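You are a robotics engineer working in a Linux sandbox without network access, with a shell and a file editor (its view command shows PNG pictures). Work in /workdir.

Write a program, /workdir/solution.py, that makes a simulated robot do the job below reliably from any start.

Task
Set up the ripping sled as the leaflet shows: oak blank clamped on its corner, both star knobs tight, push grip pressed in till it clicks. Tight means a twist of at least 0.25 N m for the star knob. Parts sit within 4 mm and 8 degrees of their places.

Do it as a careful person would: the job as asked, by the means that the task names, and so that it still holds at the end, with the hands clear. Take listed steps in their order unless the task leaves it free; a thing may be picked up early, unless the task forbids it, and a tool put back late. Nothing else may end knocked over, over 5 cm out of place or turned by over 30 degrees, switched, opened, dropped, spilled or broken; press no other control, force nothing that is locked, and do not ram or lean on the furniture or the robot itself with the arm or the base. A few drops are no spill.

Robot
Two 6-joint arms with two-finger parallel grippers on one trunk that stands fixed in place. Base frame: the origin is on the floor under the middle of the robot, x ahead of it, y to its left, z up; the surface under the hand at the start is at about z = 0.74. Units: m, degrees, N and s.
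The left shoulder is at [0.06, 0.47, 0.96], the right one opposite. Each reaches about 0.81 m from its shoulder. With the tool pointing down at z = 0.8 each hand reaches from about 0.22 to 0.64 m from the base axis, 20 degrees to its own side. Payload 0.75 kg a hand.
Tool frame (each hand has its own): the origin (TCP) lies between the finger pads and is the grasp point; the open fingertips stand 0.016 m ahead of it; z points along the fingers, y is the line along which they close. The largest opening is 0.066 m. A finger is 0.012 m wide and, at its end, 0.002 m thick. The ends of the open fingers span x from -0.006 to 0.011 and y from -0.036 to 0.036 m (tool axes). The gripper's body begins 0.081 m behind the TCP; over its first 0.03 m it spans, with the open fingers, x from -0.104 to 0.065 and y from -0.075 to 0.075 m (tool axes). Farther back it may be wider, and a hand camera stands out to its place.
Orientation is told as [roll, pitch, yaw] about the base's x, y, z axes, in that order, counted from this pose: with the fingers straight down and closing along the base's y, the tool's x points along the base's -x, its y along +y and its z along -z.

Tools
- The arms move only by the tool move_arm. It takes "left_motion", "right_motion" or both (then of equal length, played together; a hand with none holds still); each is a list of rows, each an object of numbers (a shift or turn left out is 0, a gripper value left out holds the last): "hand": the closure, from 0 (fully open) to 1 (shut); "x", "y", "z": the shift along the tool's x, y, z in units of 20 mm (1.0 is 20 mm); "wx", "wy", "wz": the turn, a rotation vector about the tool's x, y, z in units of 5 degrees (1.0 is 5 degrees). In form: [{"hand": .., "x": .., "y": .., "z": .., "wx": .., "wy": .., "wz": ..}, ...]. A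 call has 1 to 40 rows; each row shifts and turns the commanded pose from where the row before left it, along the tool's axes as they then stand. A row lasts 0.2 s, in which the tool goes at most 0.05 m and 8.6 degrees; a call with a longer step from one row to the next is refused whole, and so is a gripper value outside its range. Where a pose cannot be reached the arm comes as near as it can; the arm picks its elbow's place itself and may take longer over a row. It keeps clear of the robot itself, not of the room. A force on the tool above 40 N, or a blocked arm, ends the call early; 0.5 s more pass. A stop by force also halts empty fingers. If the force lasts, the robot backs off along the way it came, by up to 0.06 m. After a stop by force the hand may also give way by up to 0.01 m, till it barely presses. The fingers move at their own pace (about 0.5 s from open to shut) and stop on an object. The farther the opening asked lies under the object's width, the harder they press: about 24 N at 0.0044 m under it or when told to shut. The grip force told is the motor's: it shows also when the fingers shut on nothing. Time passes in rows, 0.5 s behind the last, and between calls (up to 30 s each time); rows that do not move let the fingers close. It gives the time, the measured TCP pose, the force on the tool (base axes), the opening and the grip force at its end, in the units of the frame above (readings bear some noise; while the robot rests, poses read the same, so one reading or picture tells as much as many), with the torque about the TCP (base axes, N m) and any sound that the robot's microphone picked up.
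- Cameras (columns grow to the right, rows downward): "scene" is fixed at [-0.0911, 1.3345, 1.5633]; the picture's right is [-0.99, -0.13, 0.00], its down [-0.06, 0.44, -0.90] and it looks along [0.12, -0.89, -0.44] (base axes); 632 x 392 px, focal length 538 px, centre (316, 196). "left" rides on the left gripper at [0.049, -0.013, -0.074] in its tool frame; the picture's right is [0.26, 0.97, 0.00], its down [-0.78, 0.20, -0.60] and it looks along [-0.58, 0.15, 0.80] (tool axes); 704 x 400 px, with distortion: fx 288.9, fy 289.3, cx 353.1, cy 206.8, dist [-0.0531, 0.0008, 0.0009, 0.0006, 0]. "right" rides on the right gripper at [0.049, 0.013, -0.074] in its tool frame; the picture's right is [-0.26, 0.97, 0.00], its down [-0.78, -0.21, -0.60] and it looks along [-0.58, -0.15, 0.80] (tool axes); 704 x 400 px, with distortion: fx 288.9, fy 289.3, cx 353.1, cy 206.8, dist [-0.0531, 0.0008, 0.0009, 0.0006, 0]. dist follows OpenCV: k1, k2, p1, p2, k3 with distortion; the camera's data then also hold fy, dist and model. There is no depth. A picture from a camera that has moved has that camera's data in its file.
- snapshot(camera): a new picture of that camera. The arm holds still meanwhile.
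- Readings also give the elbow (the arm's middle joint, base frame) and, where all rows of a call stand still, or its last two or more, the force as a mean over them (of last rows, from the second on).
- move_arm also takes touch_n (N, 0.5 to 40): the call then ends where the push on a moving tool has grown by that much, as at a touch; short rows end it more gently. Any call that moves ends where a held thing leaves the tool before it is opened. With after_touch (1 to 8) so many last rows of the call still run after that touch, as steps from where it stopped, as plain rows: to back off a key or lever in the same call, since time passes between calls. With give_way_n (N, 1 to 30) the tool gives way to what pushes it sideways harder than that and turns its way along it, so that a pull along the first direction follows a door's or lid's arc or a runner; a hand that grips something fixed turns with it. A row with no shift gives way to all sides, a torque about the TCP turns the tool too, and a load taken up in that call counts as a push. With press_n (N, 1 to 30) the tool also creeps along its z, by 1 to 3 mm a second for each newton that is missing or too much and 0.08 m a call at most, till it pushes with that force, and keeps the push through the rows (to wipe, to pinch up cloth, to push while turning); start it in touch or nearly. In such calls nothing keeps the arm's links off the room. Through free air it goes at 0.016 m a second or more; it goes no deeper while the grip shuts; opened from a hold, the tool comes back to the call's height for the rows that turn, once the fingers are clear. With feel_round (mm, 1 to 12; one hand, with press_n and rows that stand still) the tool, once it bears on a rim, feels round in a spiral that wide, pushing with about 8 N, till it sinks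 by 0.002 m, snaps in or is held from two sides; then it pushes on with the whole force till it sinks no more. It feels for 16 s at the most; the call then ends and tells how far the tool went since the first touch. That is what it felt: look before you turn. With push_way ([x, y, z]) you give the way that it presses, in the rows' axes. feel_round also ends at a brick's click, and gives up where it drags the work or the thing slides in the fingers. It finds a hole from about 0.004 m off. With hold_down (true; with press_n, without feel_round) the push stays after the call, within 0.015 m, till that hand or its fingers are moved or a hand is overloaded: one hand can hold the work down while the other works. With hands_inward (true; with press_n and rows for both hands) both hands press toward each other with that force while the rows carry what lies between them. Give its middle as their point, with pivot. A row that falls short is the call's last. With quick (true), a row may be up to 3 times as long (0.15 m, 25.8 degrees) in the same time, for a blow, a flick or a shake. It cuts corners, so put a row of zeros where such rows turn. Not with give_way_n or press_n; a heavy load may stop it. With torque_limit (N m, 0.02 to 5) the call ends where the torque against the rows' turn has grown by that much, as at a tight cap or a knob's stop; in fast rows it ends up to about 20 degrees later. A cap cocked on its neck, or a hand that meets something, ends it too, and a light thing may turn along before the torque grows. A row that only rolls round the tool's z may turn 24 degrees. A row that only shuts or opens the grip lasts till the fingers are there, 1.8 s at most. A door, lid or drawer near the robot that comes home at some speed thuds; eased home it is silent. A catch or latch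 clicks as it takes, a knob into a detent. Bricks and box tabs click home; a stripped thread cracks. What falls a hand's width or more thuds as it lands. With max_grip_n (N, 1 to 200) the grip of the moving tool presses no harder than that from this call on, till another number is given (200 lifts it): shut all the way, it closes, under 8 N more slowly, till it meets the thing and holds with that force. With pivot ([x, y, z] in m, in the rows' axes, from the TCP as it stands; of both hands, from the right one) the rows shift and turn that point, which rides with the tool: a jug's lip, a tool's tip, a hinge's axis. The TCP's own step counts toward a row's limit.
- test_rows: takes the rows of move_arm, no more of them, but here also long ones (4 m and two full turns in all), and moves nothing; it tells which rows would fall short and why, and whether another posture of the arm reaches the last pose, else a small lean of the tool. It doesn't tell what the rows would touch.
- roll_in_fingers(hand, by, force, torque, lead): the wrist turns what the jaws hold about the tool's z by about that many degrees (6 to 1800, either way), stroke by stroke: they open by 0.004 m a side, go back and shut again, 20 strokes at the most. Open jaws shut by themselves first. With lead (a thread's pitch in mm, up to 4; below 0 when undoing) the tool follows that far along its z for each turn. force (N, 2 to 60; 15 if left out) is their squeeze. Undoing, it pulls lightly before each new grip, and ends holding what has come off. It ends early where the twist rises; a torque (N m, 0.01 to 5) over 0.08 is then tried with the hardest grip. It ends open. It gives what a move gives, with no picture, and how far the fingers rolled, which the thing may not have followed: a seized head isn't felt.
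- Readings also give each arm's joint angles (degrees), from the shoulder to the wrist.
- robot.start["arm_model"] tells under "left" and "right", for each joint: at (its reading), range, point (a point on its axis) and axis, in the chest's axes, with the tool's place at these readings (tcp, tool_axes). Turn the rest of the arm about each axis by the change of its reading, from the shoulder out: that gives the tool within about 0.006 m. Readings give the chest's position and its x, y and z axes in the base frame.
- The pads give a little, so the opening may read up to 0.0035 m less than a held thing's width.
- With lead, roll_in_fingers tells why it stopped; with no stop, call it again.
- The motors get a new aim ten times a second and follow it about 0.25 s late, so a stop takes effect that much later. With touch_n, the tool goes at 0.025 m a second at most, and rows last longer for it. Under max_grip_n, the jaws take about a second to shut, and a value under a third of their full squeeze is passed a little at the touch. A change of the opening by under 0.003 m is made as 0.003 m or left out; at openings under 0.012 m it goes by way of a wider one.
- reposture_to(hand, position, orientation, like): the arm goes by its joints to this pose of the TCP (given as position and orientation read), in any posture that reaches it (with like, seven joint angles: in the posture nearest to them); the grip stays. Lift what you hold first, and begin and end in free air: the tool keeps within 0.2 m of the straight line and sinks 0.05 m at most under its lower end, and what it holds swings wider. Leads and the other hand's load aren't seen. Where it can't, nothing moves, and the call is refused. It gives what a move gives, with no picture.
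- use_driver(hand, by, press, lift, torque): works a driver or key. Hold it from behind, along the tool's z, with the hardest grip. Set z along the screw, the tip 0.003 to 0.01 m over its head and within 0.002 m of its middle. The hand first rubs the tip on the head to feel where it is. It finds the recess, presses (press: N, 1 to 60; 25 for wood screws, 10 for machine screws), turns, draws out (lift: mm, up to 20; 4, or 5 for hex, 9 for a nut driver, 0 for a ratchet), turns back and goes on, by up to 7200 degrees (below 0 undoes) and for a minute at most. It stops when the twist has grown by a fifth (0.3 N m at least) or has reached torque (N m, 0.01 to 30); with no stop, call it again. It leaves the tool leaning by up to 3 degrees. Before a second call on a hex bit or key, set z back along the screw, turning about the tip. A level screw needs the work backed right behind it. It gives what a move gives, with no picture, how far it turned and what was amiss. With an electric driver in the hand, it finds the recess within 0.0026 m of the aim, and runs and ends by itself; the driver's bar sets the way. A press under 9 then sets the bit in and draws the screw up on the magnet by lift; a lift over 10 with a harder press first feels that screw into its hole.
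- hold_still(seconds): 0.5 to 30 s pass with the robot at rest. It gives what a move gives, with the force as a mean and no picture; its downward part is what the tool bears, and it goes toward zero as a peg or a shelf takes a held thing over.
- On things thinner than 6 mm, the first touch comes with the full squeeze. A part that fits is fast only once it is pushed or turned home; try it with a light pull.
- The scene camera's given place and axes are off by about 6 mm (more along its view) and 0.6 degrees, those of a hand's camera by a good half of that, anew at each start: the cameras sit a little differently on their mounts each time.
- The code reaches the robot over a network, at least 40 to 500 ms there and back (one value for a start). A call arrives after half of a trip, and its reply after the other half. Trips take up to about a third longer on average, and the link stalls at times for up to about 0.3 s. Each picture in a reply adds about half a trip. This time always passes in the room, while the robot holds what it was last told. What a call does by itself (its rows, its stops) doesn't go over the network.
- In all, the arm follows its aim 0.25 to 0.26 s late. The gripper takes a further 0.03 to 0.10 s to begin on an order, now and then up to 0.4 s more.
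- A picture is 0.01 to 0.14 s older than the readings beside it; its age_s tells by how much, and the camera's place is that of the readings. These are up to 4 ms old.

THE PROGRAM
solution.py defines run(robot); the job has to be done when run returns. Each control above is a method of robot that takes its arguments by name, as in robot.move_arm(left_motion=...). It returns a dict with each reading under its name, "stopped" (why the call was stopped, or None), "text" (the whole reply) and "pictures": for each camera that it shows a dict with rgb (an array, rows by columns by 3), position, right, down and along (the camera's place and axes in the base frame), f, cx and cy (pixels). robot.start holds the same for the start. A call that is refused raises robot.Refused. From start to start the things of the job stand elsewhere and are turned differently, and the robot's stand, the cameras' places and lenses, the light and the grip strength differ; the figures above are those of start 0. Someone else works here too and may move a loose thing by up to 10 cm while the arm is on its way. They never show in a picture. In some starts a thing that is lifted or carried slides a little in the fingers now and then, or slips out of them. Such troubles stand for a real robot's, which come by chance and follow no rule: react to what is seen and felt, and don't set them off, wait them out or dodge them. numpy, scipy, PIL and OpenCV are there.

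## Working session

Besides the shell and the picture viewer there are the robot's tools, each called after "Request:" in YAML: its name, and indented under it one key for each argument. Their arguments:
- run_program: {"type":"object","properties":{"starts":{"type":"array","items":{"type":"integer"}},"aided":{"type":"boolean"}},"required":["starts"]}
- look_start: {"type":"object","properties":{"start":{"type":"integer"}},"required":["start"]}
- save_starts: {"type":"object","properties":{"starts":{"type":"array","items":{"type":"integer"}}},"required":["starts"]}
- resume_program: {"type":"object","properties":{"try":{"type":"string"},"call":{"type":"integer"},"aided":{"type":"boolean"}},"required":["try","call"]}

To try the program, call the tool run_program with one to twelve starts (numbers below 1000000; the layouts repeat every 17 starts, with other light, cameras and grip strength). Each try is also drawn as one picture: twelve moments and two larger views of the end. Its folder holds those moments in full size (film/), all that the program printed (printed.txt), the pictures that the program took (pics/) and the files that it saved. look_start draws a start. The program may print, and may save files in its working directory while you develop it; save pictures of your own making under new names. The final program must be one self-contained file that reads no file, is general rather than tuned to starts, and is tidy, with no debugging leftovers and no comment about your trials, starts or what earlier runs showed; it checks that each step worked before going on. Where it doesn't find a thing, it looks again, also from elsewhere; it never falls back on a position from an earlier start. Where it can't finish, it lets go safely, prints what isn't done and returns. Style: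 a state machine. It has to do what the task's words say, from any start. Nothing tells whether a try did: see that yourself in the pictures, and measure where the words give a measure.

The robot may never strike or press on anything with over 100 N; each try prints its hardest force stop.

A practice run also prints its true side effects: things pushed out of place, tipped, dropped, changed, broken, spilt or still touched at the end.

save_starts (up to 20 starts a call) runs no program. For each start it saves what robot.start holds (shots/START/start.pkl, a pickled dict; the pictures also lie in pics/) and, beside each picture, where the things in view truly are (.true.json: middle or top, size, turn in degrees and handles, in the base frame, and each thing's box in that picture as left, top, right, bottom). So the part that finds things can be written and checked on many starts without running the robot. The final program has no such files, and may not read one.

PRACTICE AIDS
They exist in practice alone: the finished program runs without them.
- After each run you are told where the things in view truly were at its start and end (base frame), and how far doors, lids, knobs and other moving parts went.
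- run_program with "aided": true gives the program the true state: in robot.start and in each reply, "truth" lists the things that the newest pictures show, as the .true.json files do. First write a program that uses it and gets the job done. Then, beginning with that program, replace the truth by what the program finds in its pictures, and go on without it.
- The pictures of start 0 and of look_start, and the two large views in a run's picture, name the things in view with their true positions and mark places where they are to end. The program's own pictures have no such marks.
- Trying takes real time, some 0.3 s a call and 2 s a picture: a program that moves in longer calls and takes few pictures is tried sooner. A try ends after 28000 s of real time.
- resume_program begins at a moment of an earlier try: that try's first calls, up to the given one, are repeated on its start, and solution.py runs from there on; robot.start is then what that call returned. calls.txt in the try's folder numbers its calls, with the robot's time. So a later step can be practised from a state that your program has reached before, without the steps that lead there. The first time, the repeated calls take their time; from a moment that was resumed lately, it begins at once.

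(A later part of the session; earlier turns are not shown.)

```bash
cd /workdir && cat src/l_job.py src/z_dev.py x7.py
```

```text
from k_hands import *


# ---------------------------------------------------------------- the job

def pair(kind, x, y, z, depth, **more):
    return [Seat(kind, x, side * y, z, depth, **more) for side in (1, -1)]


def leaflet():
    """The leaflet's steps in their order, each with its seats."""
    return [pair(VEE, -32, 70, -8, 8), pair(STOP, -32, 129, -14, 14), [Seat(GRIP, 38, 0, -12.8, 13)],
            pair(POST, 44, 70, -13, 13), [Seat(BLANK, -32, 0, 29, 30, roll=45)], pair(BAR, 10, 70, 50, 26),
            pair(WASHER, 10, 70, 66, 10, ease=4), pair(KNOB, 10, 70, 67.5, 8.5, ease=7.3, sweep=4)]


# Where to aim beside a seat's middle, try after try, in millimetres.
ROSETTE = mm((0, 0), (0, 0), (0, 1.3), (0, -1.3), (1.3, 0), (-1.3, 0))


class Job:
    """The state machine. Each state is a method that gives the next one."""

    MOST_TROUBLES = 10
    MOST_SEARCHES = 3
    MOST_STOPS = 12
    MOST_STATES = 900

    def __init__(self, robot):
        self.rig, self.steps = Hands(robot), leaflet()
        self.foreman = Foreman(self.rig, self.steps)
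        self.plan, self.seat, self.trouble, self.missed = Plan(), None, None, None
        self.troubles = self.doubts = self.tries = self.searches = 0

    def run(self, state):
        for _ in range(self.MOST_STATES):
            say(state.__name__.upper(), "t", round(LOG.get("clock", 0)))  #dev
            keep(self, state)  #dev
            try:
                state = state()
            except Trouble as trouble:
                say("TROUBLE", trouble)  #dev
                self.trouble, self.troubles = trouble, self.troubles + 1
                state = self.recover if self.troubles <= self.MOST_TROUBLES else None
            if state is None:
                break
        self.finish()

    def open_seats(self):
        return next(filter(None, ([seat for seat in step if not seat.done] for step in self.steps)), [])

    def survey(self):
        """Finds the sled, sets the arms by it, and finds the parts and what else stands on the table."""
        sights = self.rig.calibrate()
        self.rig.take_stock(sights)
        self.rig.map_table(sights)
        return self.choose

    def choose(self):
        """Settles what is to be done next."""
        seats, foreman = self.open_seats(), self.foreman
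        if not seats:
            return None
        self.seat, self.tries = next((seat for seat in seats if seat.thing), seats[0]), 0
        if self.seat.thing:
            return self.click if self.seat.kind is GRIP else self.tighten if self.seat.tight else self.screw
        if foreman.stops[self.seat.kind] > self.MOST_STOPS:
            self.trouble = f"no hand gets the {self.seat.kind.name} to its seat"
            return None
        if self.searches >= self.MOST_SEARCHES:
            return None
        if self.missed or not foreman.loose(self.seat.kind):
            return self.seek
        self.plan = foreman.rescue() or foreman.deliver(seats) or foreman.unblock(foreman.loose(self.seat.kind))
        if self.plan is None:
            self.plan = Plan()
            raise Lost(foreman.loose(self.seat.kind)[0])
        tell_plan(self.plan)  #dev
        return self.fetch

    def seek(self):
        """Looks for a part that is missing."""
        kind, spot = self.missed or (self.seat.kind, None)
        if not self.rig.seek(kind, spot, self.searches):
            self.searches += 1
            raise Trouble(f"a {kind.name} isn't to be found")
        self.missed = None
        return self.choose

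    def fetch(self):
        """Takes the part up."""
        plan = self.plan
        self.foreman.shunned.append(plan.thing.pose @ plan.hold.grasp)
        if self.rig.take(plan.thing, plan.hold, self.doubts > 1):
            self.doubts = 0
            return self.carry
        self.foreman.shunned.pop()
        self.doubts += 1
        return self.choose

    def carry(self):
        """Brings the part over its goal; plans anew if it has slid in the fingers or the sled has moved."""
        rig, plan = self.rig, self.plan
        thing, hold, sled = plan.thing, plan.hold, rig.sled.pose
        over = shift(z=plan.seat.depth if plan.seat else 0)
        sight = rig.hover(thing, hold, over @ plan.target)
        if plan.seat and thing.kind is not BLANK and rig.fix(sight, 21) is None:
            rig.regain(hold.arm)
            rig.hover(thing, hold, over @ rig.sled.pose @ inv(sled) @ plan.target)
        if plan.seat:
            plan.target = rig.sled.pose @ inv(sled) @ plan.target
        slid = gap(hold.shut, inv(thing.local))
        if norm(slid[3:]) > 7 * DEG or norm(slid[:3]) > 5 * MM or norm(gap(sled, rig.sled.pose)[:2]) > 8 * MM:
            hold.grasp = hold.shut = inv(thing.local)
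            hold.cost = 0.0
            seats = next(step for step in self.steps if step[0].kind is thing.kind)
            planner = self.foreman.planner(thing)
            other = planner.way([hold], plan.seat) if plan.seat else planner.indirect([hold], seats[0])
            if other.hold:
                self.plan = other
                tell_plan(self.plan)  #dev
                return self.carry
        return self.insert if plan.seat else self.set_down

    def set_down(self):
        """Puts the part on the table, to be taken anew."""
        self.foreman.stops[self.plan.thing.kind] += 1
        self.rig.set_down(self.plan.thing, self.plan.hold, self.plan.target)
        return self.choose

    def insert(self):
        """Puts the part into its seat and lets go of it."""
        rig, plan = self.rig, self.plan
        thing, hold, self.seat = plan.thing, plan.hold, plan.seat
        self.seated, aside = inv(rig.sled.pose) @ plan.target, ROSETTE[self.tries % len(ROSETTE)]
        self.tries, rig.link.clicked = self.tries + 1, False
        put_in = rig.start_thread if thing.kind is KNOB else rig.insert
        if not put_in(thing, hold, plan.seat, self.seated, aside) and not (thing.kind is GRIP and rig.link.clicked):
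            if self.tries > len(ROSETTE):
                raise Trouble(f"the {thing.kind.name} doesn't go in")
            hold.arm.sync()
            hold.arm.glide(shift(z=plan.seat.depth + 0.01 + (plan.target - thing.pose)[2, 3]) @ hold.arm.pose(), 0.006)
            plan.target = rig.sled.pose @ self.seated
            return self.carry
        thing.place(thing.pose, rig.gauge)
        rig.withdraw(hold)
        if thing.kind is KNOB:
            self.seat.thing = thing
            return self.screw
        return self.check

    def check(self):
        """Looks whether the part sits in its seat; if it doesn't, it counts as loose again."""
        rig, plan = self.rig, self.plan
        clicked = plan.thing.kind is GRIP and rig.link.clicked
        if not rig.is_seated(plan.hold.arm, plan.thing, self.seated) and not clicked:
            raise Trouble(f"the {plan.thing.kind.name} isn't in its seat")
        self.seat.thing = plan.thing
        return self.click if plan.thing.kind is GRIP and not clicked else self.tick

    def tick(self):
        """Ticks the seat off."""
        say("DONE", self.seat.kind.name)  #dev
        self.seat.done, self.foreman.shunned, self.foreman.stops[self.seat.kind] = True, [], 0
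        self.troubles = self.searches = 0
        return self.choose

    def click(self):
        """Presses the push grip in till it clicks."""
        if not self.rig.push_home(self.seat.thing, self.seat):
            raise Trouble("the push grip hasn't clicked")
        return self.tick

    def take_knob(self):
        """Takes hold of the knob on its stud for a stroke; gives the hold, the stroke's angle and the knob's axis."""
        rig, seat = self.rig, self.seat
        if seat.stroke is None:
            seat.stroke = self.foreman.planner(seat.thing).stroke(seat)
            say("STROKE", seat.stroke[0].arm.side, seat.stroke[1] / DEG, float(seat.stroke[0].cost), "tilt", math.degrees(math.acos(-seat.stroke[0].grasp[2, 2])))  #dev
        hold, angle = seat.stroke
        return hold, angle, rig.regrip(seat.thing, hold, shift(z=max(seat.height, 0)) @ seat.pose)

    def screw(self):
        """Gives the knob one stroke."""
        rig, seat = self.rig, self.seat
        hold, angle, point = self.take_knob()
        hold.arm.bear(2, point)
        went = rig.orbit(hold.arm, point, angle, 0.02, 2, **({"torque_limit": 0.2} if seat.height < 0.7 * PITCH else {}))
        seat.turned += went
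        say("   turned", seat.turned / DEG)  #dev
        rig.release(hold)
        if seat.height < -seat.ease:
            raise Trouble("the star knob doesn't get tight")
        return self.tighten if went < angle - 4 * DEG else self.screw

    def tighten(self):
        """Turns the knob on till it is tight. The other knob, if that was tight before, is then tried once more."""
        rig, seat = self.rig, self.seat
        hold, _, point = self.take_knob()
        went, twist = rig.tighten(hold.arm, point)
        seat.turned += went
        say("   TWIST", twist, "after", went / DEG, "in all", seat.turned / DEG)  #dev
        rig.release(hold)
        if twist < 1.6 * TIGHT:
            return self.screw
        rig.leave()
        if seat.height > 3 * MM:
            raise Trouble("the star knob binds before it is down")
        for twin in self.steps[-1]:
            twin.done = twin.done and seat.tight
        seat.tight = True
        return self.tick

    def recover(self):
        """Gets the hands free after a trouble, and forgets a thing that was lost."""
        rig, trouble = self.rig, self.trouble
        if rig.sled is None or len(rig.things) == 1:
            return self.survey
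        lost = trouble.thing if isinstance(trouble, Lost) else None
        for arm in rig.arms:
            arm.sync()
            load = rig.load(arm)
            if load and (load is lost or arm.width < 4 * MM):
                lost = load
            elif load:
                arm.glide(shift(z=0.03) @ arm.pose(), 0.008)
                self.plan.hold.grasp, self.plan.hold.cost = inv(load.local), 0.0
                plan = self.foreman.planner(load).indirect([self.plan.hold], self.seat if self.seat.kind is load.kind else
                                                           next(step[0] for step in self.steps if step[0].kind is load.kind))
                self.plan, self.tries = plan if plan.hold else self.plan, 0
                return self.carry
            elif arm.hand > 0.9 and arm.width > 4 * MM:
                arm.grip(min(arm.width + 12 * MM, OPEN))
        if lost and lost is self.plan.thing and self.plan.seat and lost.carrier in rig.arms:
            if norm((lost.pose - self.plan.target)[:2, 3]) < 0.02:
                lost.place(lost.pose)
                self.seat, self.seated = self.plan.seat, inv(rig.sled.pose) @ self.plan.target
                rig.leave()
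                return self.check
        if lost in rig.things and not (lost is self.seat.thing and self.seat.turned > 4 * math.pi):
            self.missed = lost.kind, lost.middle
            rig.things.remove(lost)
            for step in self.steps:
                for seat in step:
                    if seat.thing is lost:
                        seat.thing, seat.done, seat.tight = None, False, False
        rig.leave()
        return self.choose

    def finish(self):
        """Lets go of all, takes the hands away, and tells what isn't done."""
        rig = self.rig
        try:
            for arm in rig.arms:
                if rig.load(arm):
                    rig.lower(rig.load(arm), shift(z=rig.table), 0)
                    rig.load(arm).place(rig.load(arm).pose)
                if arm.hand > 0.9:
                    arm.grip(min(arm.width + 12 * MM, OPEN))
            rig.leave()
            for arm in rig.arms:
                rig.park(arm)
        except Trouble as trouble:
            print("The hands couldn't be taken away:", trouble)
        undone = [seat.kind.name for step in self.steps for seat in step if not seat.done]
        print(f"Not done: {', '.join(undone)} ({self.trouble})" if undone else "The sled is set up.")


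def run(robot):
    return debug(robot)  #dev
    job = Job(robot)
    job.run(job.survey)
import pickle, io, time, traceback, os  #dev
ALL = {kind.name: kind for kind in KINDS + [SLED]}  #dev
RESUME = None  #dev
class Saver(pickle.Pickler):  #dev
    def persistent_id(self, o):  #dev
        if isinstance(o, Kind): return o.name  #dev
        if isinstance(o, (Space, Trouble, Sight)): return "none"  #dev
        if isinstance(o, dict) and "pictures" in o: return "reply"  #dev
        if o is LOG["robot"]: return "robot"  #dev
        if o is LOG.get("clutter") or o is LOG.get("bare"): return "clutter" if o is LOG["clutter"] else "bare"  #dev
class Loader(pickle.Unpickler):  #dev
    def persistent_load(self, name): return ALL.get(name) or LOG.get(name)  #dev
    def find_class(self, module, name): return globals()[name] if name in globals() and name[0].isupper() else super().find_class(module, name)  #dev
def flat(o):  #dev
    return type(o).__name__, o.__dict__  #dev
def rebuild(name):  #dev
    return globals()[name].__new__(globals()[name])  #dev
def keep(job, state):  #dev
    import sys, types  #dev
    module = sys.modules.setdefault(Job.__module__, types.ModuleType(Job.__module__)); module.__dict__.update({k: v for k, v in globals().items() if isinstance(v, type)})  #dev
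    LOG["clutter"], LOG["bare"] = job.rig.clutter, job.rig.bare  #dev
    f = io.BytesIO(); Saver(f).dump(job); LOG.setdefault("keeps", {})[LOG["count"]] = (state.__name__, f.getvalue())  #dev
def tell_plan(plan):  #dev
    tilt = lambda T: round(math.degrees(math.acos(min(1, -T[2, 2]))))  #dev
    say("PLAN", plan.thing.kind.name, plan.thing.middle / MM, plan.hold.arm.side, "tilt", tilt(plan.thing.pose @ plan.hold.grasp), ">" if plan.seat else "~", tilt(plan.target @ plan.hold.grasp), "pad", apply(plan.hold.grasp, PAD) / MM, "cost", float(plan.cost), "to", plan.target[:3, 3] / MM)  #dev
def debug(robot):  #dev
    LOG["robot"], LOG["reply"] = robot, robot.start; t0 = time.process_time()  #dev
    if not RESUME:  #dev
        job = Job(robot); state = job.survey  #dev
    else:  #dev
        old = pickle.load(open(f"/workdir/runs/{RESUME[0]}/log.pkl", "rb")); LOG.update(clutter=old["clutter"], bare=old["bare"], count=RESUME[1])  #dev
        name, data = old["keeps"][RESUME[1]]; job = Loader(io.BytesIO(data)).load(); job.rig.remap(); state = getattr(job, RESUME[2] if len(RESUME) > 2 else name)  #dev
    try:  #dev
        job.run(state)  #dev
    except Exception:  #dev
        say("CRASH", traceback.format_exc())  #dev
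    finally:  #dev
        say("END cpu", round(time.process_time() - t0), "t", round(LOG.get("clock", 0)))  #dev
        del LOG["robot"], LOG["reply"]; pickle.dump(LOG, open("log.pkl", "wb")); open("log.txt", "w").write("\n".join(LOG["text"]) + "\n")  #dev
        print("\n".join(line[:150] for line in LOG["text"] if any(w in line for w in ("TROUBLE", "END", "NOT IN", "REFUSED", "SLID", "TWIST")) ) + "".join(line[-700:] for line in LOG["text"] if "CRASH" in line))  #dev
import random  #dev
CHAOS = {}  #dev
plain_play = Arm.play  #dev
def chaos_play(self, aims, hand=None, **options):  #dev
    import sys  #dev
    names = [sys._getframe(k).f_code.co_name for k in range(1, 5)]  #dev
    where = "hover" if "hover" in names and "travel" in names else "enter" if names[:3] == ["follow", "glide", "enter"] else None  #dev
    if where and self.hand > 0.9 and len(aims) > 2:  #dev
        rng = CHAOS.setdefault("rng", random.Random(int(abs(self.shoulder.sum() + self.q.sum()) * 1e6)))  #dev
        thing = next(sys._getframe(k).f_locals["thing"] for k in range(1, 5) if sys._getframe(k).f_code.co_name == where)  #dev
        if CHAOS.get(thing.kind.name, 0) < thing.kind.count and rng.random() < (0.45 if where == "hover" else 0.08):  #dev
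            CHAOS[thing.kind.name] = CHAOS.get(thing.kind.name, 0) + 1  #dev
            plain_play(self, aims[:rng.randint(1, len(aims))])  #dev
            plain_play(self, [self.aim] * 5, hand=0.0); plain_play(self, [self.aim] * 5, hand=1.0)  #dev
            say("CHAOS", where, thing.kind.name, thing.middle / MM)  #dev
            raise Trouble("test drop")  #dev
    return plain_play(self, aims, hand, **options)  #dev
Arm.play = chaos_play  #dev
```

```bash
cd /workdir && cat src/k_hands.py
```

```text
from j_rig import *


# ---------------------------------------------------------------- handling

TIGHT = 0.25


class Hands(Rig):
    """The motions that the job is made of."""

    def opening(self, hold, tool, most):
        """The widest opening, up to so much over the part's width, at which the hand can come and go."""
        poses = np.array([shift(*hold.way_out(tool) * way) @ tool for way in mm(0, 10, 22, 35)])
        widths = np.minimum(hold.width + np.arange(most, SLACK - MM, -4 * MM), OPEN)
        return max(widths, key=lambda width: min(self.space.gripper(poses, width).min(), 4 * MM))

    def approach(self, thing, hold, tool, sights=None):
        """Brings the open fingers to just short of a part, by a last look if there are earlier ones."""
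        arm, around = hold.arm, self.chart([thing])
        whole, self.space = self.space, around
        width, out = self.opening(hold, tool, 24 * MM), hold.way_out(tool)
        above = max((apply(thing.pose, thing.kind.cloud) - apply(tool, PAD)) @ UP) if out[2] == 1 else 0.02
        self.space = whole
        self.travel(arm, arm.joints(shift(*out * (above + 0.022)) @ tool)[0], width)
        arm.glide(shift(*out * 0.018) @ tool)
        self.space = around
        if sights:
            self.locate(thing, [self.look(arm)] + sights)
            tool = thing.pose @ hold.grasp
        arm.glide(shift(*out * MM) @ tool, 0.006)
        return tool

    def take(self, thing, hold, insist):
        """Takes a thing up; tells False, with nothing touched, if the hold doesn't suit the way it turns out to lie."""
        arm, planned = hold.arm, thing.pose @ hold.grasp
        self.use(arm)
        sights = self.view(arm, thing, planned[:3, :3])
        self.locate(thing, sights)
        tool = thing.pose @ hold.grasp
        before, now = strain(hold, self.chart([thing]), np.array([planned, tool]), Planner.LIFT)
        if now > before + 2 and not insist:
            return False
        tool = self.approach(thing, hold, tool, sights)
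        arm.settle(tool, PAD, MM, 1.3 * MM)
        if thing.kind is WASHER and apply(hold.grasp, PAD)[2] > 4.5 * MM:
            arm.bear(2, PAD)
        self.grasp(thing, hold)
        thing.place(self.in_fingers(thing, hold), arm)
        hold.width = hold.least
        arm.glide(shift(z=Planner.LIFT) @ arm.pose())
        self.check_grip(thing, hold)
        return True

    def grasp(self, thing, hold):
        arm = hold.arm
        arm.grip(0)
        say("   grip", arm.width / MM, "of", hold.least / MM, "tool moved", gap(thing.pose @ hold.grasp, arm.pose()) / U6)  #dev
        if not hold.least - 4.5 * MM < arm.width < hold.width + 4 * MM:
            self.withdraw(hold)
            raise Trouble(f"the fingers missed the {thing.kind.name}")

    def in_fingers(self, thing, hold):
        """A thing's pose once the fingers have squared it up between them."""
        pad = hold.arm.pose() @ shift(*PAD)
        off = gap(pad, thing.pose @ hold.grasp @ shift(*PAD)) * [1, 0, 1, 0, 1, 0]
        return pad @ nudge(off) @ inv(hold.shut @ shift(*PAD))

    def check_grip(self, thing, hold):
        if hold.arm.width < max(hold.width - 12 * MM, 4 * MM):
            raise Lost(thing)

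    def release(self, hold):
        hold.arm.sync()
        hold.arm.grip(self.opening(hold, hold.arm.pose(), 12 * MM))

    def withdraw(self, hold):
        """Opens the fingers and takes them off the part."""
        self.release(hold)
        tool = hold.arm.pose()
        hold.arm.glide(shift(*hold.way_out(tool) * 0.035) @ tool, 0.01)
        self.remap()

    def hover(self, thing, hold, pose):
        """Brings a held part high over a pose, and looks how it sits in the fingers."""
        arm = hold.arm
        q, spare = arm.joints(np.array([shift(z=z) @ pose @ inv(thing.local) for z in mm(55, 40, 20)]))
        self.travel(arm, q[np.argmax(np.r_[spare[:-1] > 6 * MM, True])])
        self.check_grip(thing, hold)
        sight = self.look(arm)
        self.behold(thing, sight)
        return sight

    def lower(self, thing, goal, floor):
        """Lowers a held part, steering it gently, till it is so high over its goal or bears on something; gives its height."""
        arm, aim = thing.carrier, apply(goal, thing.kind.middle)
        while thing.middle[2] > aim[2] + floor:
            before, askew = thing.middle, rotvec(goal[:3, :3] @ thing.pose[:3, :3].T)
            aside = unit((aim - before)[:2]) * np.clip(norm((aim - before)[:2]) - 0.7 * MM, 0, 1.2 * MM)
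            turn = frame(rot(unit(askew) * np.clip(norm(askew) - 0.7 * DEG, 0, DEG)))
            down = min(4 * MM, before[2] - aim[2] - floor + 2 * MM)
            arm.follow([shift(*before + [*aside, -down]) @ turn @ shift(*-before) @ arm.pose()], 0.003)
            if thing.middle[2] > before[2] - MM:
                arm.bear(4, thing.local[:3, 3])
            say("      lower", (thing.middle - aim) / MM, gap(goal, thing.pose)[3:] / DEG, arm.slack() / DEG)  #dev
            if thing.middle[2] > before[2] - MM:
                break
        return thing.middle[2] - aim[2]

    def set_down(self, thing, hold, target):
        """Puts a held thing on the table."""
        arm = hold.arm
        arm.glide(shift(z=6 * MM) @ target @ inv(thing.local), 0.008)
        arm.settle(shift(z=4 * MM) @ target @ inv(thing.local), PAD, 2 * MM, 3 * MM, 3)
        height = self.lower(thing, target, -3 * MM)
        say("   set down", gap(target, thing.pose) / U6)  #dev
        if height > 5 * MM:
            self.bare[footprints([thing], self.table, 0.01)] = False
            raise Trouble("the spot on the table isn't free")
        thing.place(shift(*(thing.middle - apply(target, thing.kind.middle))[:2]) @ target)
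        self.withdraw(hold)

    def enter(self, thing, hold, seat, seated, aside):
        """Lines a held part up over its seat, which is given in the sled's frame, and starts it in; gives that in the room."""
        arm, goal, over = hold.arm, self.sled.pose @ seated, shift(*aside, seat.depth + 7 * MM)
        for _ in range(3):
            arm.glide(over @ goal @ inv(thing.local), 0.008)
            self.check_grip(thing, hold)
            goal = self.observe(thing, seated)
            if norm(gap(over @ goal, thing.pose) / [1, 1, 2, 12, 12, 12]) < 6 * MM:
                break
        mouth = shift(*aside, seat.depth) @ goal
        arm.settle(mouth @ inv(thing.local), thing.local[:3, 3], 0.4 * MM, 1.5 * MM, 9, 3 * MM)
        arm.drop(thing.pose[2, 3] - mouth[2, 3] + 1.5 * MM)
        say("   entered", (thing.pose - mouth)[:3, 3] / MM)  #dev
        return shift(*aside) @ goal

    def insert(self, thing, hold, seat, seated, aside):
        """Puts a held part into its seat; tells whether it went far enough in to be let go."""
        arm, enough = hold.arm, min(seat.depth - 3.5 * MM, 6 * MM)
        goal = self.enter(thing, hold, seat, seated, aside)
        if self.lower(thing, goal, seat.ease - MM) > enough and thing.kind not in (WASHER, BLANK):
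            arm.feel(8, 3)
            self.gauge.loosen(3 * MM, DEG)
            say("   felt", (thing.middle - apply(goal, thing.kind.middle)) / MM)  #dev
            self.lower(thing, shift(*(thing.pose - goal)[:2, 3]) @ goal, seat.ease - MM)
        self.check_grip(thing, hold)
        goal = self.observe(thing, seated)
        off = thing.middle - apply(goal, thing.kind.middle)
        say("   IN" if off[2] < enough else "   NOT IN", off / MM, gap(goal, thing.pose)[3:] / DEG)  #dev
        if thing.kind is BLANK and off[2] < enough:
            arm.settle(goal @ inv(thing.local), thing.local[:3, 3], 1.2 * MM, 2 * MM, 4)
        self.park(self.other(arm))
        return off[2] < enough

    def start_thread(self, thing, hold, seat, seated, aside):
        """Sets a held knob on its stud and turns it with a light push; tells whether the thread has caught it."""
        arm, point = hold.arm, apply(thing.local, mm(0, 0, 18))
        goal = self.enter(thing, hold, seat, seated, aside)
        self.lower(thing, goal, seat.depth)
        arm.bear(3, point)
        say("   bears", (thing.pose - goal)[:3, 3] / MM)  #dev
        seat.turned = self.orbit(arm, point, 60 * DEG, 0.01, 3)
        say("   threaded", (thing.pose - goal)[:3, 3] / MM)  #dev
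        if arm.is_held(point):
            return True
        self.orbit(arm, point, -seat.turned - 8 * DEG, 0.01)
        return False

    def push_home(self, thing, seat):
        """Presses on the top of a seated part with the shut fingertips till it clicks; tells whether it did."""
        self.remap(thing)
        top, pushes = apply(self.sled.pose @ seat.pose, [0, 0, thing.kind.cloud[:, 2].max()]), []
        tips = mm((-1.3, 0, 16), (8.4, 0, 16))
        for arm, yaw, tilt in itertools.product(self.arms, circle(12), np.arange(-48, 49, 6) * DEG):
            turn = rot_z(heading(top - arm.shoulder) + yaw) @ rot_y(tilt) @ DOWN
            point = tips[(tips @ turn[2]).argmin()] if tilt else tips.mean(0)
            hold = Hold(arm, thing.kind, inv(thing.pose) @ frame(turn, top - turn @ point), 0.0, 0)
            hold.cost = strain(hold, self.space, thing.pose @ hold.grasp, 0.04) + 2 * abs(math.sin(yaw))
            pushes.append((hold, point))
        hold, point = min(pushes, key=lambda push: push[0].cost)
        if hold.cost == np.inf:
            raise Trouble(f"no hand can press on the {thing.kind.name}")
        arm = hold.arm
        self.use(arm)
        self.locate(thing, self.view(arm, thing, (thing.pose @ hold.grasp)[:3, :3]))
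        tool = thing.pose @ hold.grasp
        self.travel(arm, arm.joints(shift(z=0.025) @ tool)[0], 0.0)
        arm.glide(shift(z=4 * MM) @ tool, 0.006)
        arm.settle(shift(z=3 * MM) @ tool, point, 0.8 * MM, 2 * MM)
        arm.glide(shift(z=-MM) @ tool, 0.003)
        self.link.clicked = False
        for force in (4, 8, 13, 18, 24, 30, 34):
            arm.bear(force, point)
            off = apply(arm.pose(), point) - apply(tool, point)
            say("   push", force, off / MM, np.array(arm.readings["wrist_force"]))  #dev
            if self.link.clicked or norm(off[:2]) > 7 * MM:
                break
        arm.sync()
        arm.glide(shift(z=0.03) @ arm.pose())
        self.gauge.loosen(2 * MM, DEG)
        return self.link.clicked

    def orbit(self, arm, point, angle, pace, force=0, **options):
        """Turns the hand clockwise round the upright through a point of it; gives how far it went before any stop."""
        done = 0.0
        while abs(angle - done) > 3 * DEG:
            step = float(np.clip(angle - done, -65 * DEG, 65 * DEG))
            start, axis = arm.pose(), shift(*apply(arm.pose(), point))
            poses = [axis @ frame(rot_z(-a)) @ inv(axis) @ start for a in np.linspace(0, step, 8)[1:]]
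            stopped = arm.follow(poses, pace, force, **options)
            went = -rotvec(arm.pose()[:3, :3] @ start[:3, :3].T)[2]
            say("      orbit", went / DEG, (apply(arm.pose(), point) - axis[:3, 3]) / MM, arm.slack() / DEG, "twist", self.twist(arm, point), stopped and self.link.reply["stopped"][:90])  #dev
            done += went
            if stopped or abs(went) < abs(step) / 2 or self.twist(arm, point) > 1.3 * TIGHT:
                break
        return done

    def twist(self, arm, point):
        """The torque against a clockwise turn round the upright through a point of the tool."""
        lever = arm.pose()[:3, :3] @ point
        return float(arm.readings["ft_torque"][2] - np.cross(lever, arm.readings["wrist_force"])[2])

    def spot_knob(self, thing, sights, rise):
        """Sets the place of a knob on its stud by pictures, given how sure its height is; tells whether it is there."""
        pose = thing.pose
        starts = [pose @ frame(rot_z(a)) for a in np.arange(0, 60, 15) * DEG]
        match = best(lay_over(KNOB, start, resting(KNOB, start, 2, 10, rise, 0.5), sights, bodies(self.things, thing),
                              (6, 4, 2, 1.2, 0.8)) for start in starts)
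        say("   knob", match.score, match.count, gap(pose, match.pose)[:3] / MM)  #dev
        shown("knob", (KNOB, match.pose))  #dev
        if match.merit > 0.42:
            thing.place(frame(pose[:3, :3], match.pose[:3, 3]), self.gauge)
        return match.merit > 0.42

    def regrip(self, thing, hold, seated):
        """Takes a knob on its stud anew, which is given in the sled's frame; gives the knob's axis as a point of the tool."""
        arm, pose = hold.arm, self.sled.pose @ seated
        pose[:2, 3] = thing.pose[:2, 3]
        tool, axis = pose @ hold.grasp, shift(*pose[:3, 3])
        thing.place(pose, self.gauge)
        back = rotvec(tool[:3, :3] @ arm.pose()[:3, :3].T)[2] % (2 * math.pi)
        off = gap(axis @ frame(rot_z(back)) @ inv(axis) @ arm.pose(), tool)
        near = norm(off[:3]) < 6 * MM and norm(off[3:]) < 6 * DEG and back < 270 * DEG
        if near:
            arm.follow([axis @ frame(rot_z(a - back)) @ inv(axis) @ tool for a in np.linspace(0, back, 25)[1:]], 0.03)
        if not near or not self.spot_knob(thing, [self.look(arm)], 0.8):
            self.leave()
            self.use(arm)
            sights = self.view(arm, thing, tool[:3, :3])
            if self.fix(sights[0], 21) is None:
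                self.regain(arm)
            thing.place(self.sled.pose @ seated, self.gauge)
            if not (self.spot_knob(thing, sights, 0.8) or self.spot_knob(thing, self.tour(arm, thing.middle, CLOSE_VIEWS), 3)):
                raise Lost(thing)
            self.approach(thing, hold, thing.pose @ hold.grasp)
            self.spot_knob(thing, [self.look(arm)], 0.8)
        arm.settle(thing.pose @ hold.grasp, PAD, MM, 1.5 * MM, 4)
        self.grasp(thing, hold)
        return apply(inv(arm.pose()), apply(self.in_fingers(thing, hold), mm(0, 0, 18)))

    def tighten(self, arm, point):
        """Turns a knob on by small steps, bearing down so that the sled stays; gives how far, and the most twist held."""
        arm.bear(8, point)
        turned, twists, held = 0.0, [0.0], 0.0
        while len(twists) < 15 and held < 2 * TIGHT:
            turned += self.orbit(arm, point, 3.5 * DEG, 0.005, 8)
            twists.append(self.twist(arm, point))
            held = max(held, min(twists[-2:]))
        return turned, held

    def leave(self):
        """Lifts both hands clear of whatever they are close to."""
        self.remap()
        for arm in self.arms:
            if self.space.gripper(arm.pose(), arm.width) < 12 * MM:
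                arm.glide(shift(z=0.035) @ arm.pose(), 0.01)
```

```bash
cd /workdir && cat src/i_plan.py
```

```text
from h_find import *


# ---------------------------------------------------------------- grasps and plans

SLACK = 8 * MM
PITCH = 1.25 * MM
GAZE = unit([-0.55, 0, 1])
CORNERS = np.vstack([skin(spans, 1000) for spans in GRIPPER_BOXES]) * MM


class Seat:
    """A part's place on the sled, the part in it, if any, and whether all is done there.

    depth: how far down the part goes into it; ease: the height at which the hand lets go; sweep: through how many
    of the part's equal turns the hand has to turn it after that.
    """

    def __init__(self, kind, x, y, z, depth, ease=2, sweep=0, roll=0):
        self.kind, self.depth, self.ease, self.sweep = kind, depth * MM, ease * MM, sweep
        self.pose = frame(rot_y(roll * DEG), mm(x, y, z))
        self.thing, self.done, self.turned, self.stroke, self.tight = None, False, 0.0, None, False

    @property
    def height(self):
        """How far a knob still has to be screwed down."""
        return self.ease - PITCH * self.turned / (2 * math.pi)


class Hold:
    """A grasp of one arm: the tool's pose in the part's frame, the part's width there, and the cost so far."""

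    def __init__(self, arm, kind, grasp, width, cost):
        self.arm, self.kind, self.grasp, self.width, self.cost = arm, kind, grasp, width, cost
        self.shut, self.least = grasp, width
        self.widest = np.abs(apply(inv(grasp), kind.cloud)[:, 1]).max() < width / 2 + 2 * MM or kind is BAR

    def way_out(self, tools):
        """The way that the open hand leaves the part: straight up where the part lets it, else along the fingers."""
        return np.where(self.widest & (np.abs(tools[..., 2:3, 1]) < 0.3), UP, -tools[..., :3, 2])


def span(points):
    """The least opening at which the fingers keep clear of points in the tool's frame; infinite if the palm doesn't."""
    x, y, z = points.T / MM
    x0, x1, flare = (np.interp(-z, -FINGER_SECTIONS[:, 0], column) for column in FINGER_SECTIONS[:, 1:4].T)
    return 2 * MM * (np.abs(y) - flare)[(z < 16) & (x > x0) & (x < x1)].max(initial=0) if z.min() > -60 else np.inf


@functools.lru_cache(None)
def grasps(kind):
    """The grasps all round each of the kind's pinches, with their widths and demerits."""
    found, points = [], kind.shape.cloud(32)
    for point, axis, width, demerit in kind.pinches:
        across = {"x": rot_z(90 * DEG), "y": np.eye(3), "z": rot_x(90 * DEG)}[axis]
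        for flip, angle in itertools.product(circle(2), circle(60)):
            R = across @ rot_y(angle) @ DOWN @ rot_z(flip)
            grasp = frame(R, mm(*point) - R @ PAD)
            cloud = apply(inv(grasp), points)
            if (0 < span(cloud) <= (width + 1.6) * MM
                    and all(np.abs(kind.alike @ grasp - other).max((1, 2)).min() > 5e-4 for other, _, _ in found)):
                found.append((grasp, width * MM, demerit))
    return found


def poise(hold, table, tools):
    """How awkward the tool's tilt is at these poses; infinite where it is too flat, or meets the table or the platform."""
    tips = np.vstack(on_fingers(FINGER_SKIN[FINGER_SKIN[:, 2] == 16], hold.width + SLACK))
    ahead, high = (tools[:, k, :3] @ CORNERS.T + tools[:, k, 3:] for k in (0, 2))
    low = np.minimum((tools[:, 2, :3] @ tips.T).min(1) + tools[:, 2, 3], high.min(1) - BODY_MARGIN)
    fine = (tools[:, 2, 2] < -0.42) & (low > table + 0.8 * MM) & ((ahead > PLATFORM[0]) | (high > PLATFORM[1])).all(1)
    tilt = np.arccos(-tools[:, 2, 2].clip(-1, 1))
    return np.where(fine, (tilt / (32 * DEG)) ** 2 + np.maximum(0.8 + tools[:, 2, :3] @ GAZE, 0), np.inf)


def strain(hold, space, tools, rise, rough=False):
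    """How awkward it is to take up or set down a part with the tool at these poses; infinite where it won't do.

    The part goes straight up or down by rise. A rough reckoning doesn't heed what stands on the table.
    """
    flat = tools.reshape(-1, 4, 4)
    cost, poised = np.full(len(flat), np.inf), poise(hold, space.table, flat)
    at = np.flatnonzero(poised < np.inf)
    if not len(at):
        return cost.reshape(tools.shape[:-2])
    ways = np.repeat(flat[at][None], 3, 0)
    ways[1, :, :3, 3] += 0.035 * hold.way_out(flat[at])
    ways[2, :, 2, 3] += rise
    q, spare = hold.arm.joints(ways)
    spare, room = spare.min(0), hold.arm.room(q).min(0)
    ok = (spare > 5 * MM) & (room > 10 * DEG) & (np.ptp(q, axis=0).max(-1) < 1)
    at, ways = at[ok], ways[:, ok]
    cost[at] = poised[at] + 4 * np.maximum(1 - spare[ok] / 0.025, 0) ** 2 + 3 * np.maximum(1 - room[ok] / (28 * DEG), 0) ** 2
    if len(at) and not rough:
        steps = [ways[0] + share * (ways[k] - ways[0]) for k, share in ((0, 0), (1, 0.3), (1, 0.7), (2, 0.3), (2, 1))]
        clear = space.gripper(np.array(steps), hold.width + SLACK).min(0)
        cost[at] += np.where(clear > 0.7 * MM, 5 * np.maximum(1 - clear / (7 * MM), 0) ** 2, np.inf)
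    return cost.reshape(tools.shape[:-2])


def throughout(costs, count):
    """For each entry along the last axis, the worst of it and the next so many, going round."""
    return np.max([np.roll(costs, -k, -1) for k in range(count + 1)], 0)


class Plan:
    """A part, its hold, the pose at which to let go of it, the seat there if any, and the cost of the whole way."""

    def __init__(self, thing=None, hold=None, target=None, seat=None, cost=np.inf):
        self.thing, self.hold, self.target, self.seat, self.cost = thing, hold, target, seat, cost


def cheapest(plans):
    return min(plans, key=lambda plan: plan.cost, default=Plan())


class Planner:
    """Plans a part's way to a seat: at once if one hand can do it, else by a stop on the way."""

    LIFT = 0.045

    def __init__(self, arms, space, sled, thing, toll=0):
        self.arms, self.space, self.sled, self.thing, self.kind, self.toll = arms, space, sled, thing, thing.kind, toll

    def reach(self, hold, poses, seat=None, rough=False):
        """For each pose of the part: the hold's cost with the strain there, and the best of the equal turns."""
        turns = self.kind.as_good[::-1]
        costs = strain(hold, self.space, poses[:, None] @ turns @ hold.shut,
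                       seat.depth - seat.ease + 0.02 if seat else self.LIFT, rough)
        costs = throughout(costs, seat.sweep if seat else 0)
        return hold.cost + costs.min(1), turns[costs.argmin(1)]

    def over(self, seat):
        return shift(z=seat.ease) @ self.sled @ seat.pose

    def holds(self, seat=None, shunned=()):
        """All ways to take the part where it is, or to hold it in a seat; those like one that failed cost more."""
        pose, found = self.over(seat) if seat else self.thing.pose, []
        for arm in self.arms:
            for grasp, width, demerit in grasps(self.kind):
                (cost,), (turn,) = self.reach(Hold(arm, self.kind, grasp, width, demerit), pose[None], seat)
                if cost < np.inf:
                    found.append(Hold(arm, self.kind, turn @ grasp, width, cost))
        if not found and not seat:
            found = self.skewed()
        for hold, failed in itertools.product(found, shunned):
            hold.cost += 2.0 * (norm(gap(pose @ hold.grasp, failed) / [1, 1, 1, 30, 30, 30]) < 0.012)
        return sorted(found, key=lambda hold: hold.cost)

    def skewed(self):
        """Ways to take a part that is hard to reach: short of its middle, or askew so that the fingers turn it as they shut."""
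        pose, options = self.thing.pose, []
        swept = np.vstack([apply(shift(z=-z) @ pose, self.kind.cloud[::2]) for z in mm(0, 6, 12, 24)])
        yaws, leans, backs, rises = np.array(list(itertools.product(
            np.radians(range(-48, 49, 8)), np.radians([-9, 0, 9]), mm(0, 5, 10, 14), mm(0, 3.5)))).T
        turns = np.array([frame(rot_z(yaw) @ rot_x(lean)) for yaw, lean in zip(yaws, leans)])
        for grasp, width, demerit in grasps(self.kind):
            tools, costs = pose @ self.kind.alike @ grasp, demerit + 6 * abs(yaws) + 12 * abs(leans) + 400 * (backs + rises)
            for tool in tools[(tools[:, 2, 2] < -0.5) & (np.abs(tools[:, 2, 1]) < 0.13)]:
                pad = frame(rot_z(heading(tool[:3, 1]) - 90 * DEG), apply(tool, PAD))
                shut = np.repeat(tool[None], len(backs), 0)
                shut[:, :3, 3] -= backs[:, None] * tool[:3, 2] * [1, 1, 0] - rises[:, None] * UP
                askew = pad @ turns @ inv(pad) @ shut
                for arm in self.arms:
                    rough = costs + strain(Hold(arm, self.kind, grasp, width, 0), self.space, askew, self.LIFT, True)
                    options += [(rough[k], costs[k], arm, askew[k], shut[k], width) for k in np.flatnonzero(rough < np.inf)]
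        found = []
        for _, cost, arm, askew, shut, width in sorted(options, key=lambda option: option[0])[:3000]:
            wide = max(span(apply(inv(askew), swept)), width) if len(found) < 24 else np.inf
            if wide < OPEN - SLACK and span(apply(shift(z=2 * MM) @ inv(shut) @ pose, self.kind.cloud)) > 0.8 * width:
                hold = Hold(arm, self.kind, inv(pose) @ askew, wide, cost)
                hold.widest, hold.shut, hold.least = True, inv(pose) @ shut, width
                hold.cost += strain(hold, self.space, askew, self.LIFT)
                found += [hold] if hold.cost < np.inf else []
        return found

    def direct(self, holds, seat):
        best = Plan()
        for hold in holds:
            if hold.cost < best.cost:
                (cost,), (turn,) = self.reach(hold, self.over(seat)[None], seat)
                if cost < best.cost:
                    best = Plan(self.thing, hold, self.sled @ seat.pose @ turn, seat, cost)
        return best

    def stops(self, way):
        """The poses in which the part could be set down this way on free spots of the table, and their demerits."""
        cells = tuple(np.argwhere(self.space.open[::10, ::10] > 0.016).T * 10)
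        spots = np.array([shift(x, y, self.space.table) for x, y in zip(Space.X[cells], Space.Y[cells])]).reshape(-1, 1, 4, 4)
        upright = abs(way[2, 2]) > 0.99
        yaws = [0] if upright and len(self.kind.as_good) >= 24 else circle(24)[:24 // (self.kind.turns if upright else 1)]
        turned = np.array([frame(rot_z(yaw)) @ shift(*-apply(way, self.kind.middle)[:2]) @ way for yaw in yaws])
        poses = (spots @ turned).reshape(-1, 4, 4)
        room = self.space.room(poses, self.kind.cloud[::9])
        return poses[room > 10 * MM], 3 * np.maximum(1 - room[room > 10 * MM] / 0.035, 0)

    def fittest(self, holds, way):
        """The holds that best suit the part when it lies this way."""
        poses = shift(x=0.5, z=self.space.table) @ way @ self.kind.as_good
        costs = np.array([hold.cost + poise(hold, self.space.table, poses @ hold.shut).min() for hold in holds])
        return [holds[k] for k in np.argsort(costs)[:24] if costs[k] < np.inf]

    def detour(self, poses, number):
        """A guess at what is left to do from poses of this rest that no hand can take the part to its seat from."""
        return 25 + 20 * number + 40 * np.max([np.linalg.norm(poses[..., :3, 3] - arm.shoulder, axis=-1) for arm in self.arms], 0)

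    def by_stop(self, holds, ends, number):
        """The best way by a stop in one of the part's rests; failing that, a stop that eases the way."""
        way, pose = self.kind.rests[number], self.thing.pose
        holds, ends, (poses, demerits) = self.fittest(holds, way), self.fittest(ends, way), self.stops(way)
        if not holds or not len(poses):
            return Plan()
        demerits += 2 + 2 * number + (4 if self.kind in (POST, WASHER) else 0)
        detour = self.detour(poses, number)
        if self.thing.carrier not in self.arms:
            detour[detour > self.detour(pose, self.kind.lying(pose)) - 2] = np.inf

        def costs(chosen, rough):
            down = [self.reach(hold, poses[chosen], rough=rough) for hold in holds]
            onward = [self.reach(hold, poses[chosen], rough=rough)[0] for hold in ends]
            return np.array([cost for cost, _ in down]) + np.min(onward + [detour[chosen]], 0) + demerits[chosen], down

        order, best = np.argsort(costs(np.arange(len(poses)), True)[0].min(0)), Plan()
        for chosen in (order[:30], order[30:200:5], order[200:2000:50]):
            if len(chosen) and best.cost > 15:
                total, down = costs(chosen, False)
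                h, k = np.unravel_index(total.argmin(), total.shape)
                best = cheapest([best, Plan(self.thing, holds[h], poses[chosen[k]] @ down[h][1][k], None, total[h, k])])
        return best

    def indirect(self, holds, seat):
        """The best way by a stop on the table."""
        ends, best = self.holds(seat), Plan()
        for number in range(1 if self.kind is WASHER else len(self.kind.rests[:3])):
            if best.cost > 4 + 2 * number:
                best = cheapest([best, self.by_stop(holds, ends, number)])
        return best

    def way(self, holds, seat):
        """The best way; one by a stop has to be better by the toll."""
        plan = self.direct(holds, seat)
        other = Plan() if plan.cost < 7 + self.toll else self.indirect(holds, seat)
        return other if other.cost + self.toll < plan.cost else plan

    def stroke(self, seat):
        """The hold with which to start the best clockwise stroke round a knob in its seat, and the stroke's angle."""
        pose, turns = self.sled @ seat.pose, np.array([frame(rot_z(-a)) for a in circle(36)])
        strokes = []
        for arm in self.arms:
            for grasp, width, _ in grasps(self.kind):
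                costs = strain(Hold(arm, self.kind, grasp, width, 0), self.space, pose @ turns @ grasp, 0.02)
                for count in (4, 6, 9, 12, 15, 18, 24):
                    worst = throughout(costs, count) + 40 / count
                    strokes.append((Hold(arm, self.kind, turns[worst.argmin()] @ grasp, width, worst.min()), count * 10 * DEG))
        return min(strokes, key=lambda stroke: stroke[0].cost)


class Foreman:
    """Settles which part is moved next, and where to."""

    def __init__(self, rig, steps):
        self.rig, self.steps = rig, steps
        self.shunned, self.prospects, self.stops = [], {}, collections.Counter()

    def loose(self, kind):
        seated = [seat.thing for step in self.steps for seat in step]
        return [thing for thing in self.rig.things if thing.kind is kind and thing not in seated]

    def planner(self, thing, gone=(), ghosts=()):
        """A planner for a thing, as if some things were gone and some seats were filled."""
        sled = self.rig.sled.pose
        space = self.rig.chart([thing, *gone], [(seat.kind.shape, sled @ seat.pose) for seat in ghosts])
        return Planner(self.rig.arms, space, sled, thing, 2 * self.stops[thing.kind])

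    def before(self, step):
        return [seat for earlier in self.steps[:self.steps.index(step)] for seat in earlier if not seat.thing]

    def rescue(self):
        """A plan to move a later part now, or what is in its way, if the parts before it would put it out of reach."""
        for step in self.steps:
            ghosts = self.before(step)
            for thing in self.loose(step[0].kind) if ghosts else ():
                fresh = thing not in self.prospects
                if fresh:
                    gone = [other for seat in ghosts for other in self.loose(seat.kind)]
                    holds = self.planner(thing, gone, ghosts + step[:2 * len(step) - 2]).holds()
                    self.prospects[thing] = holds[0].cost if holds else np.inf
                prospect, plan = self.prospects[thing], Plan()
                holds = self.planner(thing).holds(shunned=self.shunned) if prospect > 8 else []
                if holds and holds[0].cost < prospect - 3:
                    planner = self.planner(thing, ghosts=ghosts)
                    plan = cheapest(planner.indirect(holds, seat) for seat in step)
                elif fresh and prospect == np.inf:
                    plan = self.unblock([thing]) or plan
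                if plan.cost < 20 + prospect:
                    say("rescue", thing.kind.name, float(prospect), float(plan.cost))  #dev
                    del self.prospects[thing]
                    self.prospects.pop(plan.thing, None)
                    return plan
        return None

    def deliver(self, seats):
        """The plan that best gets a loose part on its way to one of these seats, with an eye to its twin."""
        plans = {}
        for thing in self.loose(seats[0].kind):
            planner = self.planner(thing)
            holds = planner.holds(shunned=self.shunned)
            plans.update({(thing, seat): (planner, holds, planner.direct(holds, seat)) for seat in seats})

        def cost(pair):
            rest = sum(min(plans[other][2].cost, 12) for other in plans if not set(other) & set(pair))
            far = norm(pair[0].middle - apply(self.rig.sled.pose, pair[1].pose[:3, 3]))
            astray = (np.abs(apply(inv(self.rig.sled.pose), pair[0].middle)[:2]) < mm(65, 150)).all()
            return min(plans[pair][2].cost, 12) + 0.99 * rest + 0.01 * far - 24 * astray

        for thing, seat in sorted(plans, key=cost):
            planner, holds, _ = plans[thing, seat]
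            plan = planner.way(holds, seat)
            if plan.hold:
                return plan
        return None

    def unblock(self, things):
        """A plan to move another part that keeps the hands from one of these."""
        for thing in things:
            neighbours = [(other, step) for step in self.steps for other in self.loose(step[0].kind) if other is not thing]
            for other, step in sorted(neighbours, key=lambda pair: norm(pair[0].middle - thing.middle))[:5]:
                holds = self.planner(thing, [other]).holds()
                if holds:
                    hand = [(box_shape(200, 200, 3), shift(*(thing.pose @ holds[0].grasp)[:2, 3], self.rig.table))]
                    planner = Planner(self.rig.arms, self.rig.chart([other], hand), self.rig.sled.pose, other)
                    plan = planner.indirect(self.planner(other).holds(shunned=self.shunned), step[0])
                    if plan.hold:
                        return plan
        return None
```

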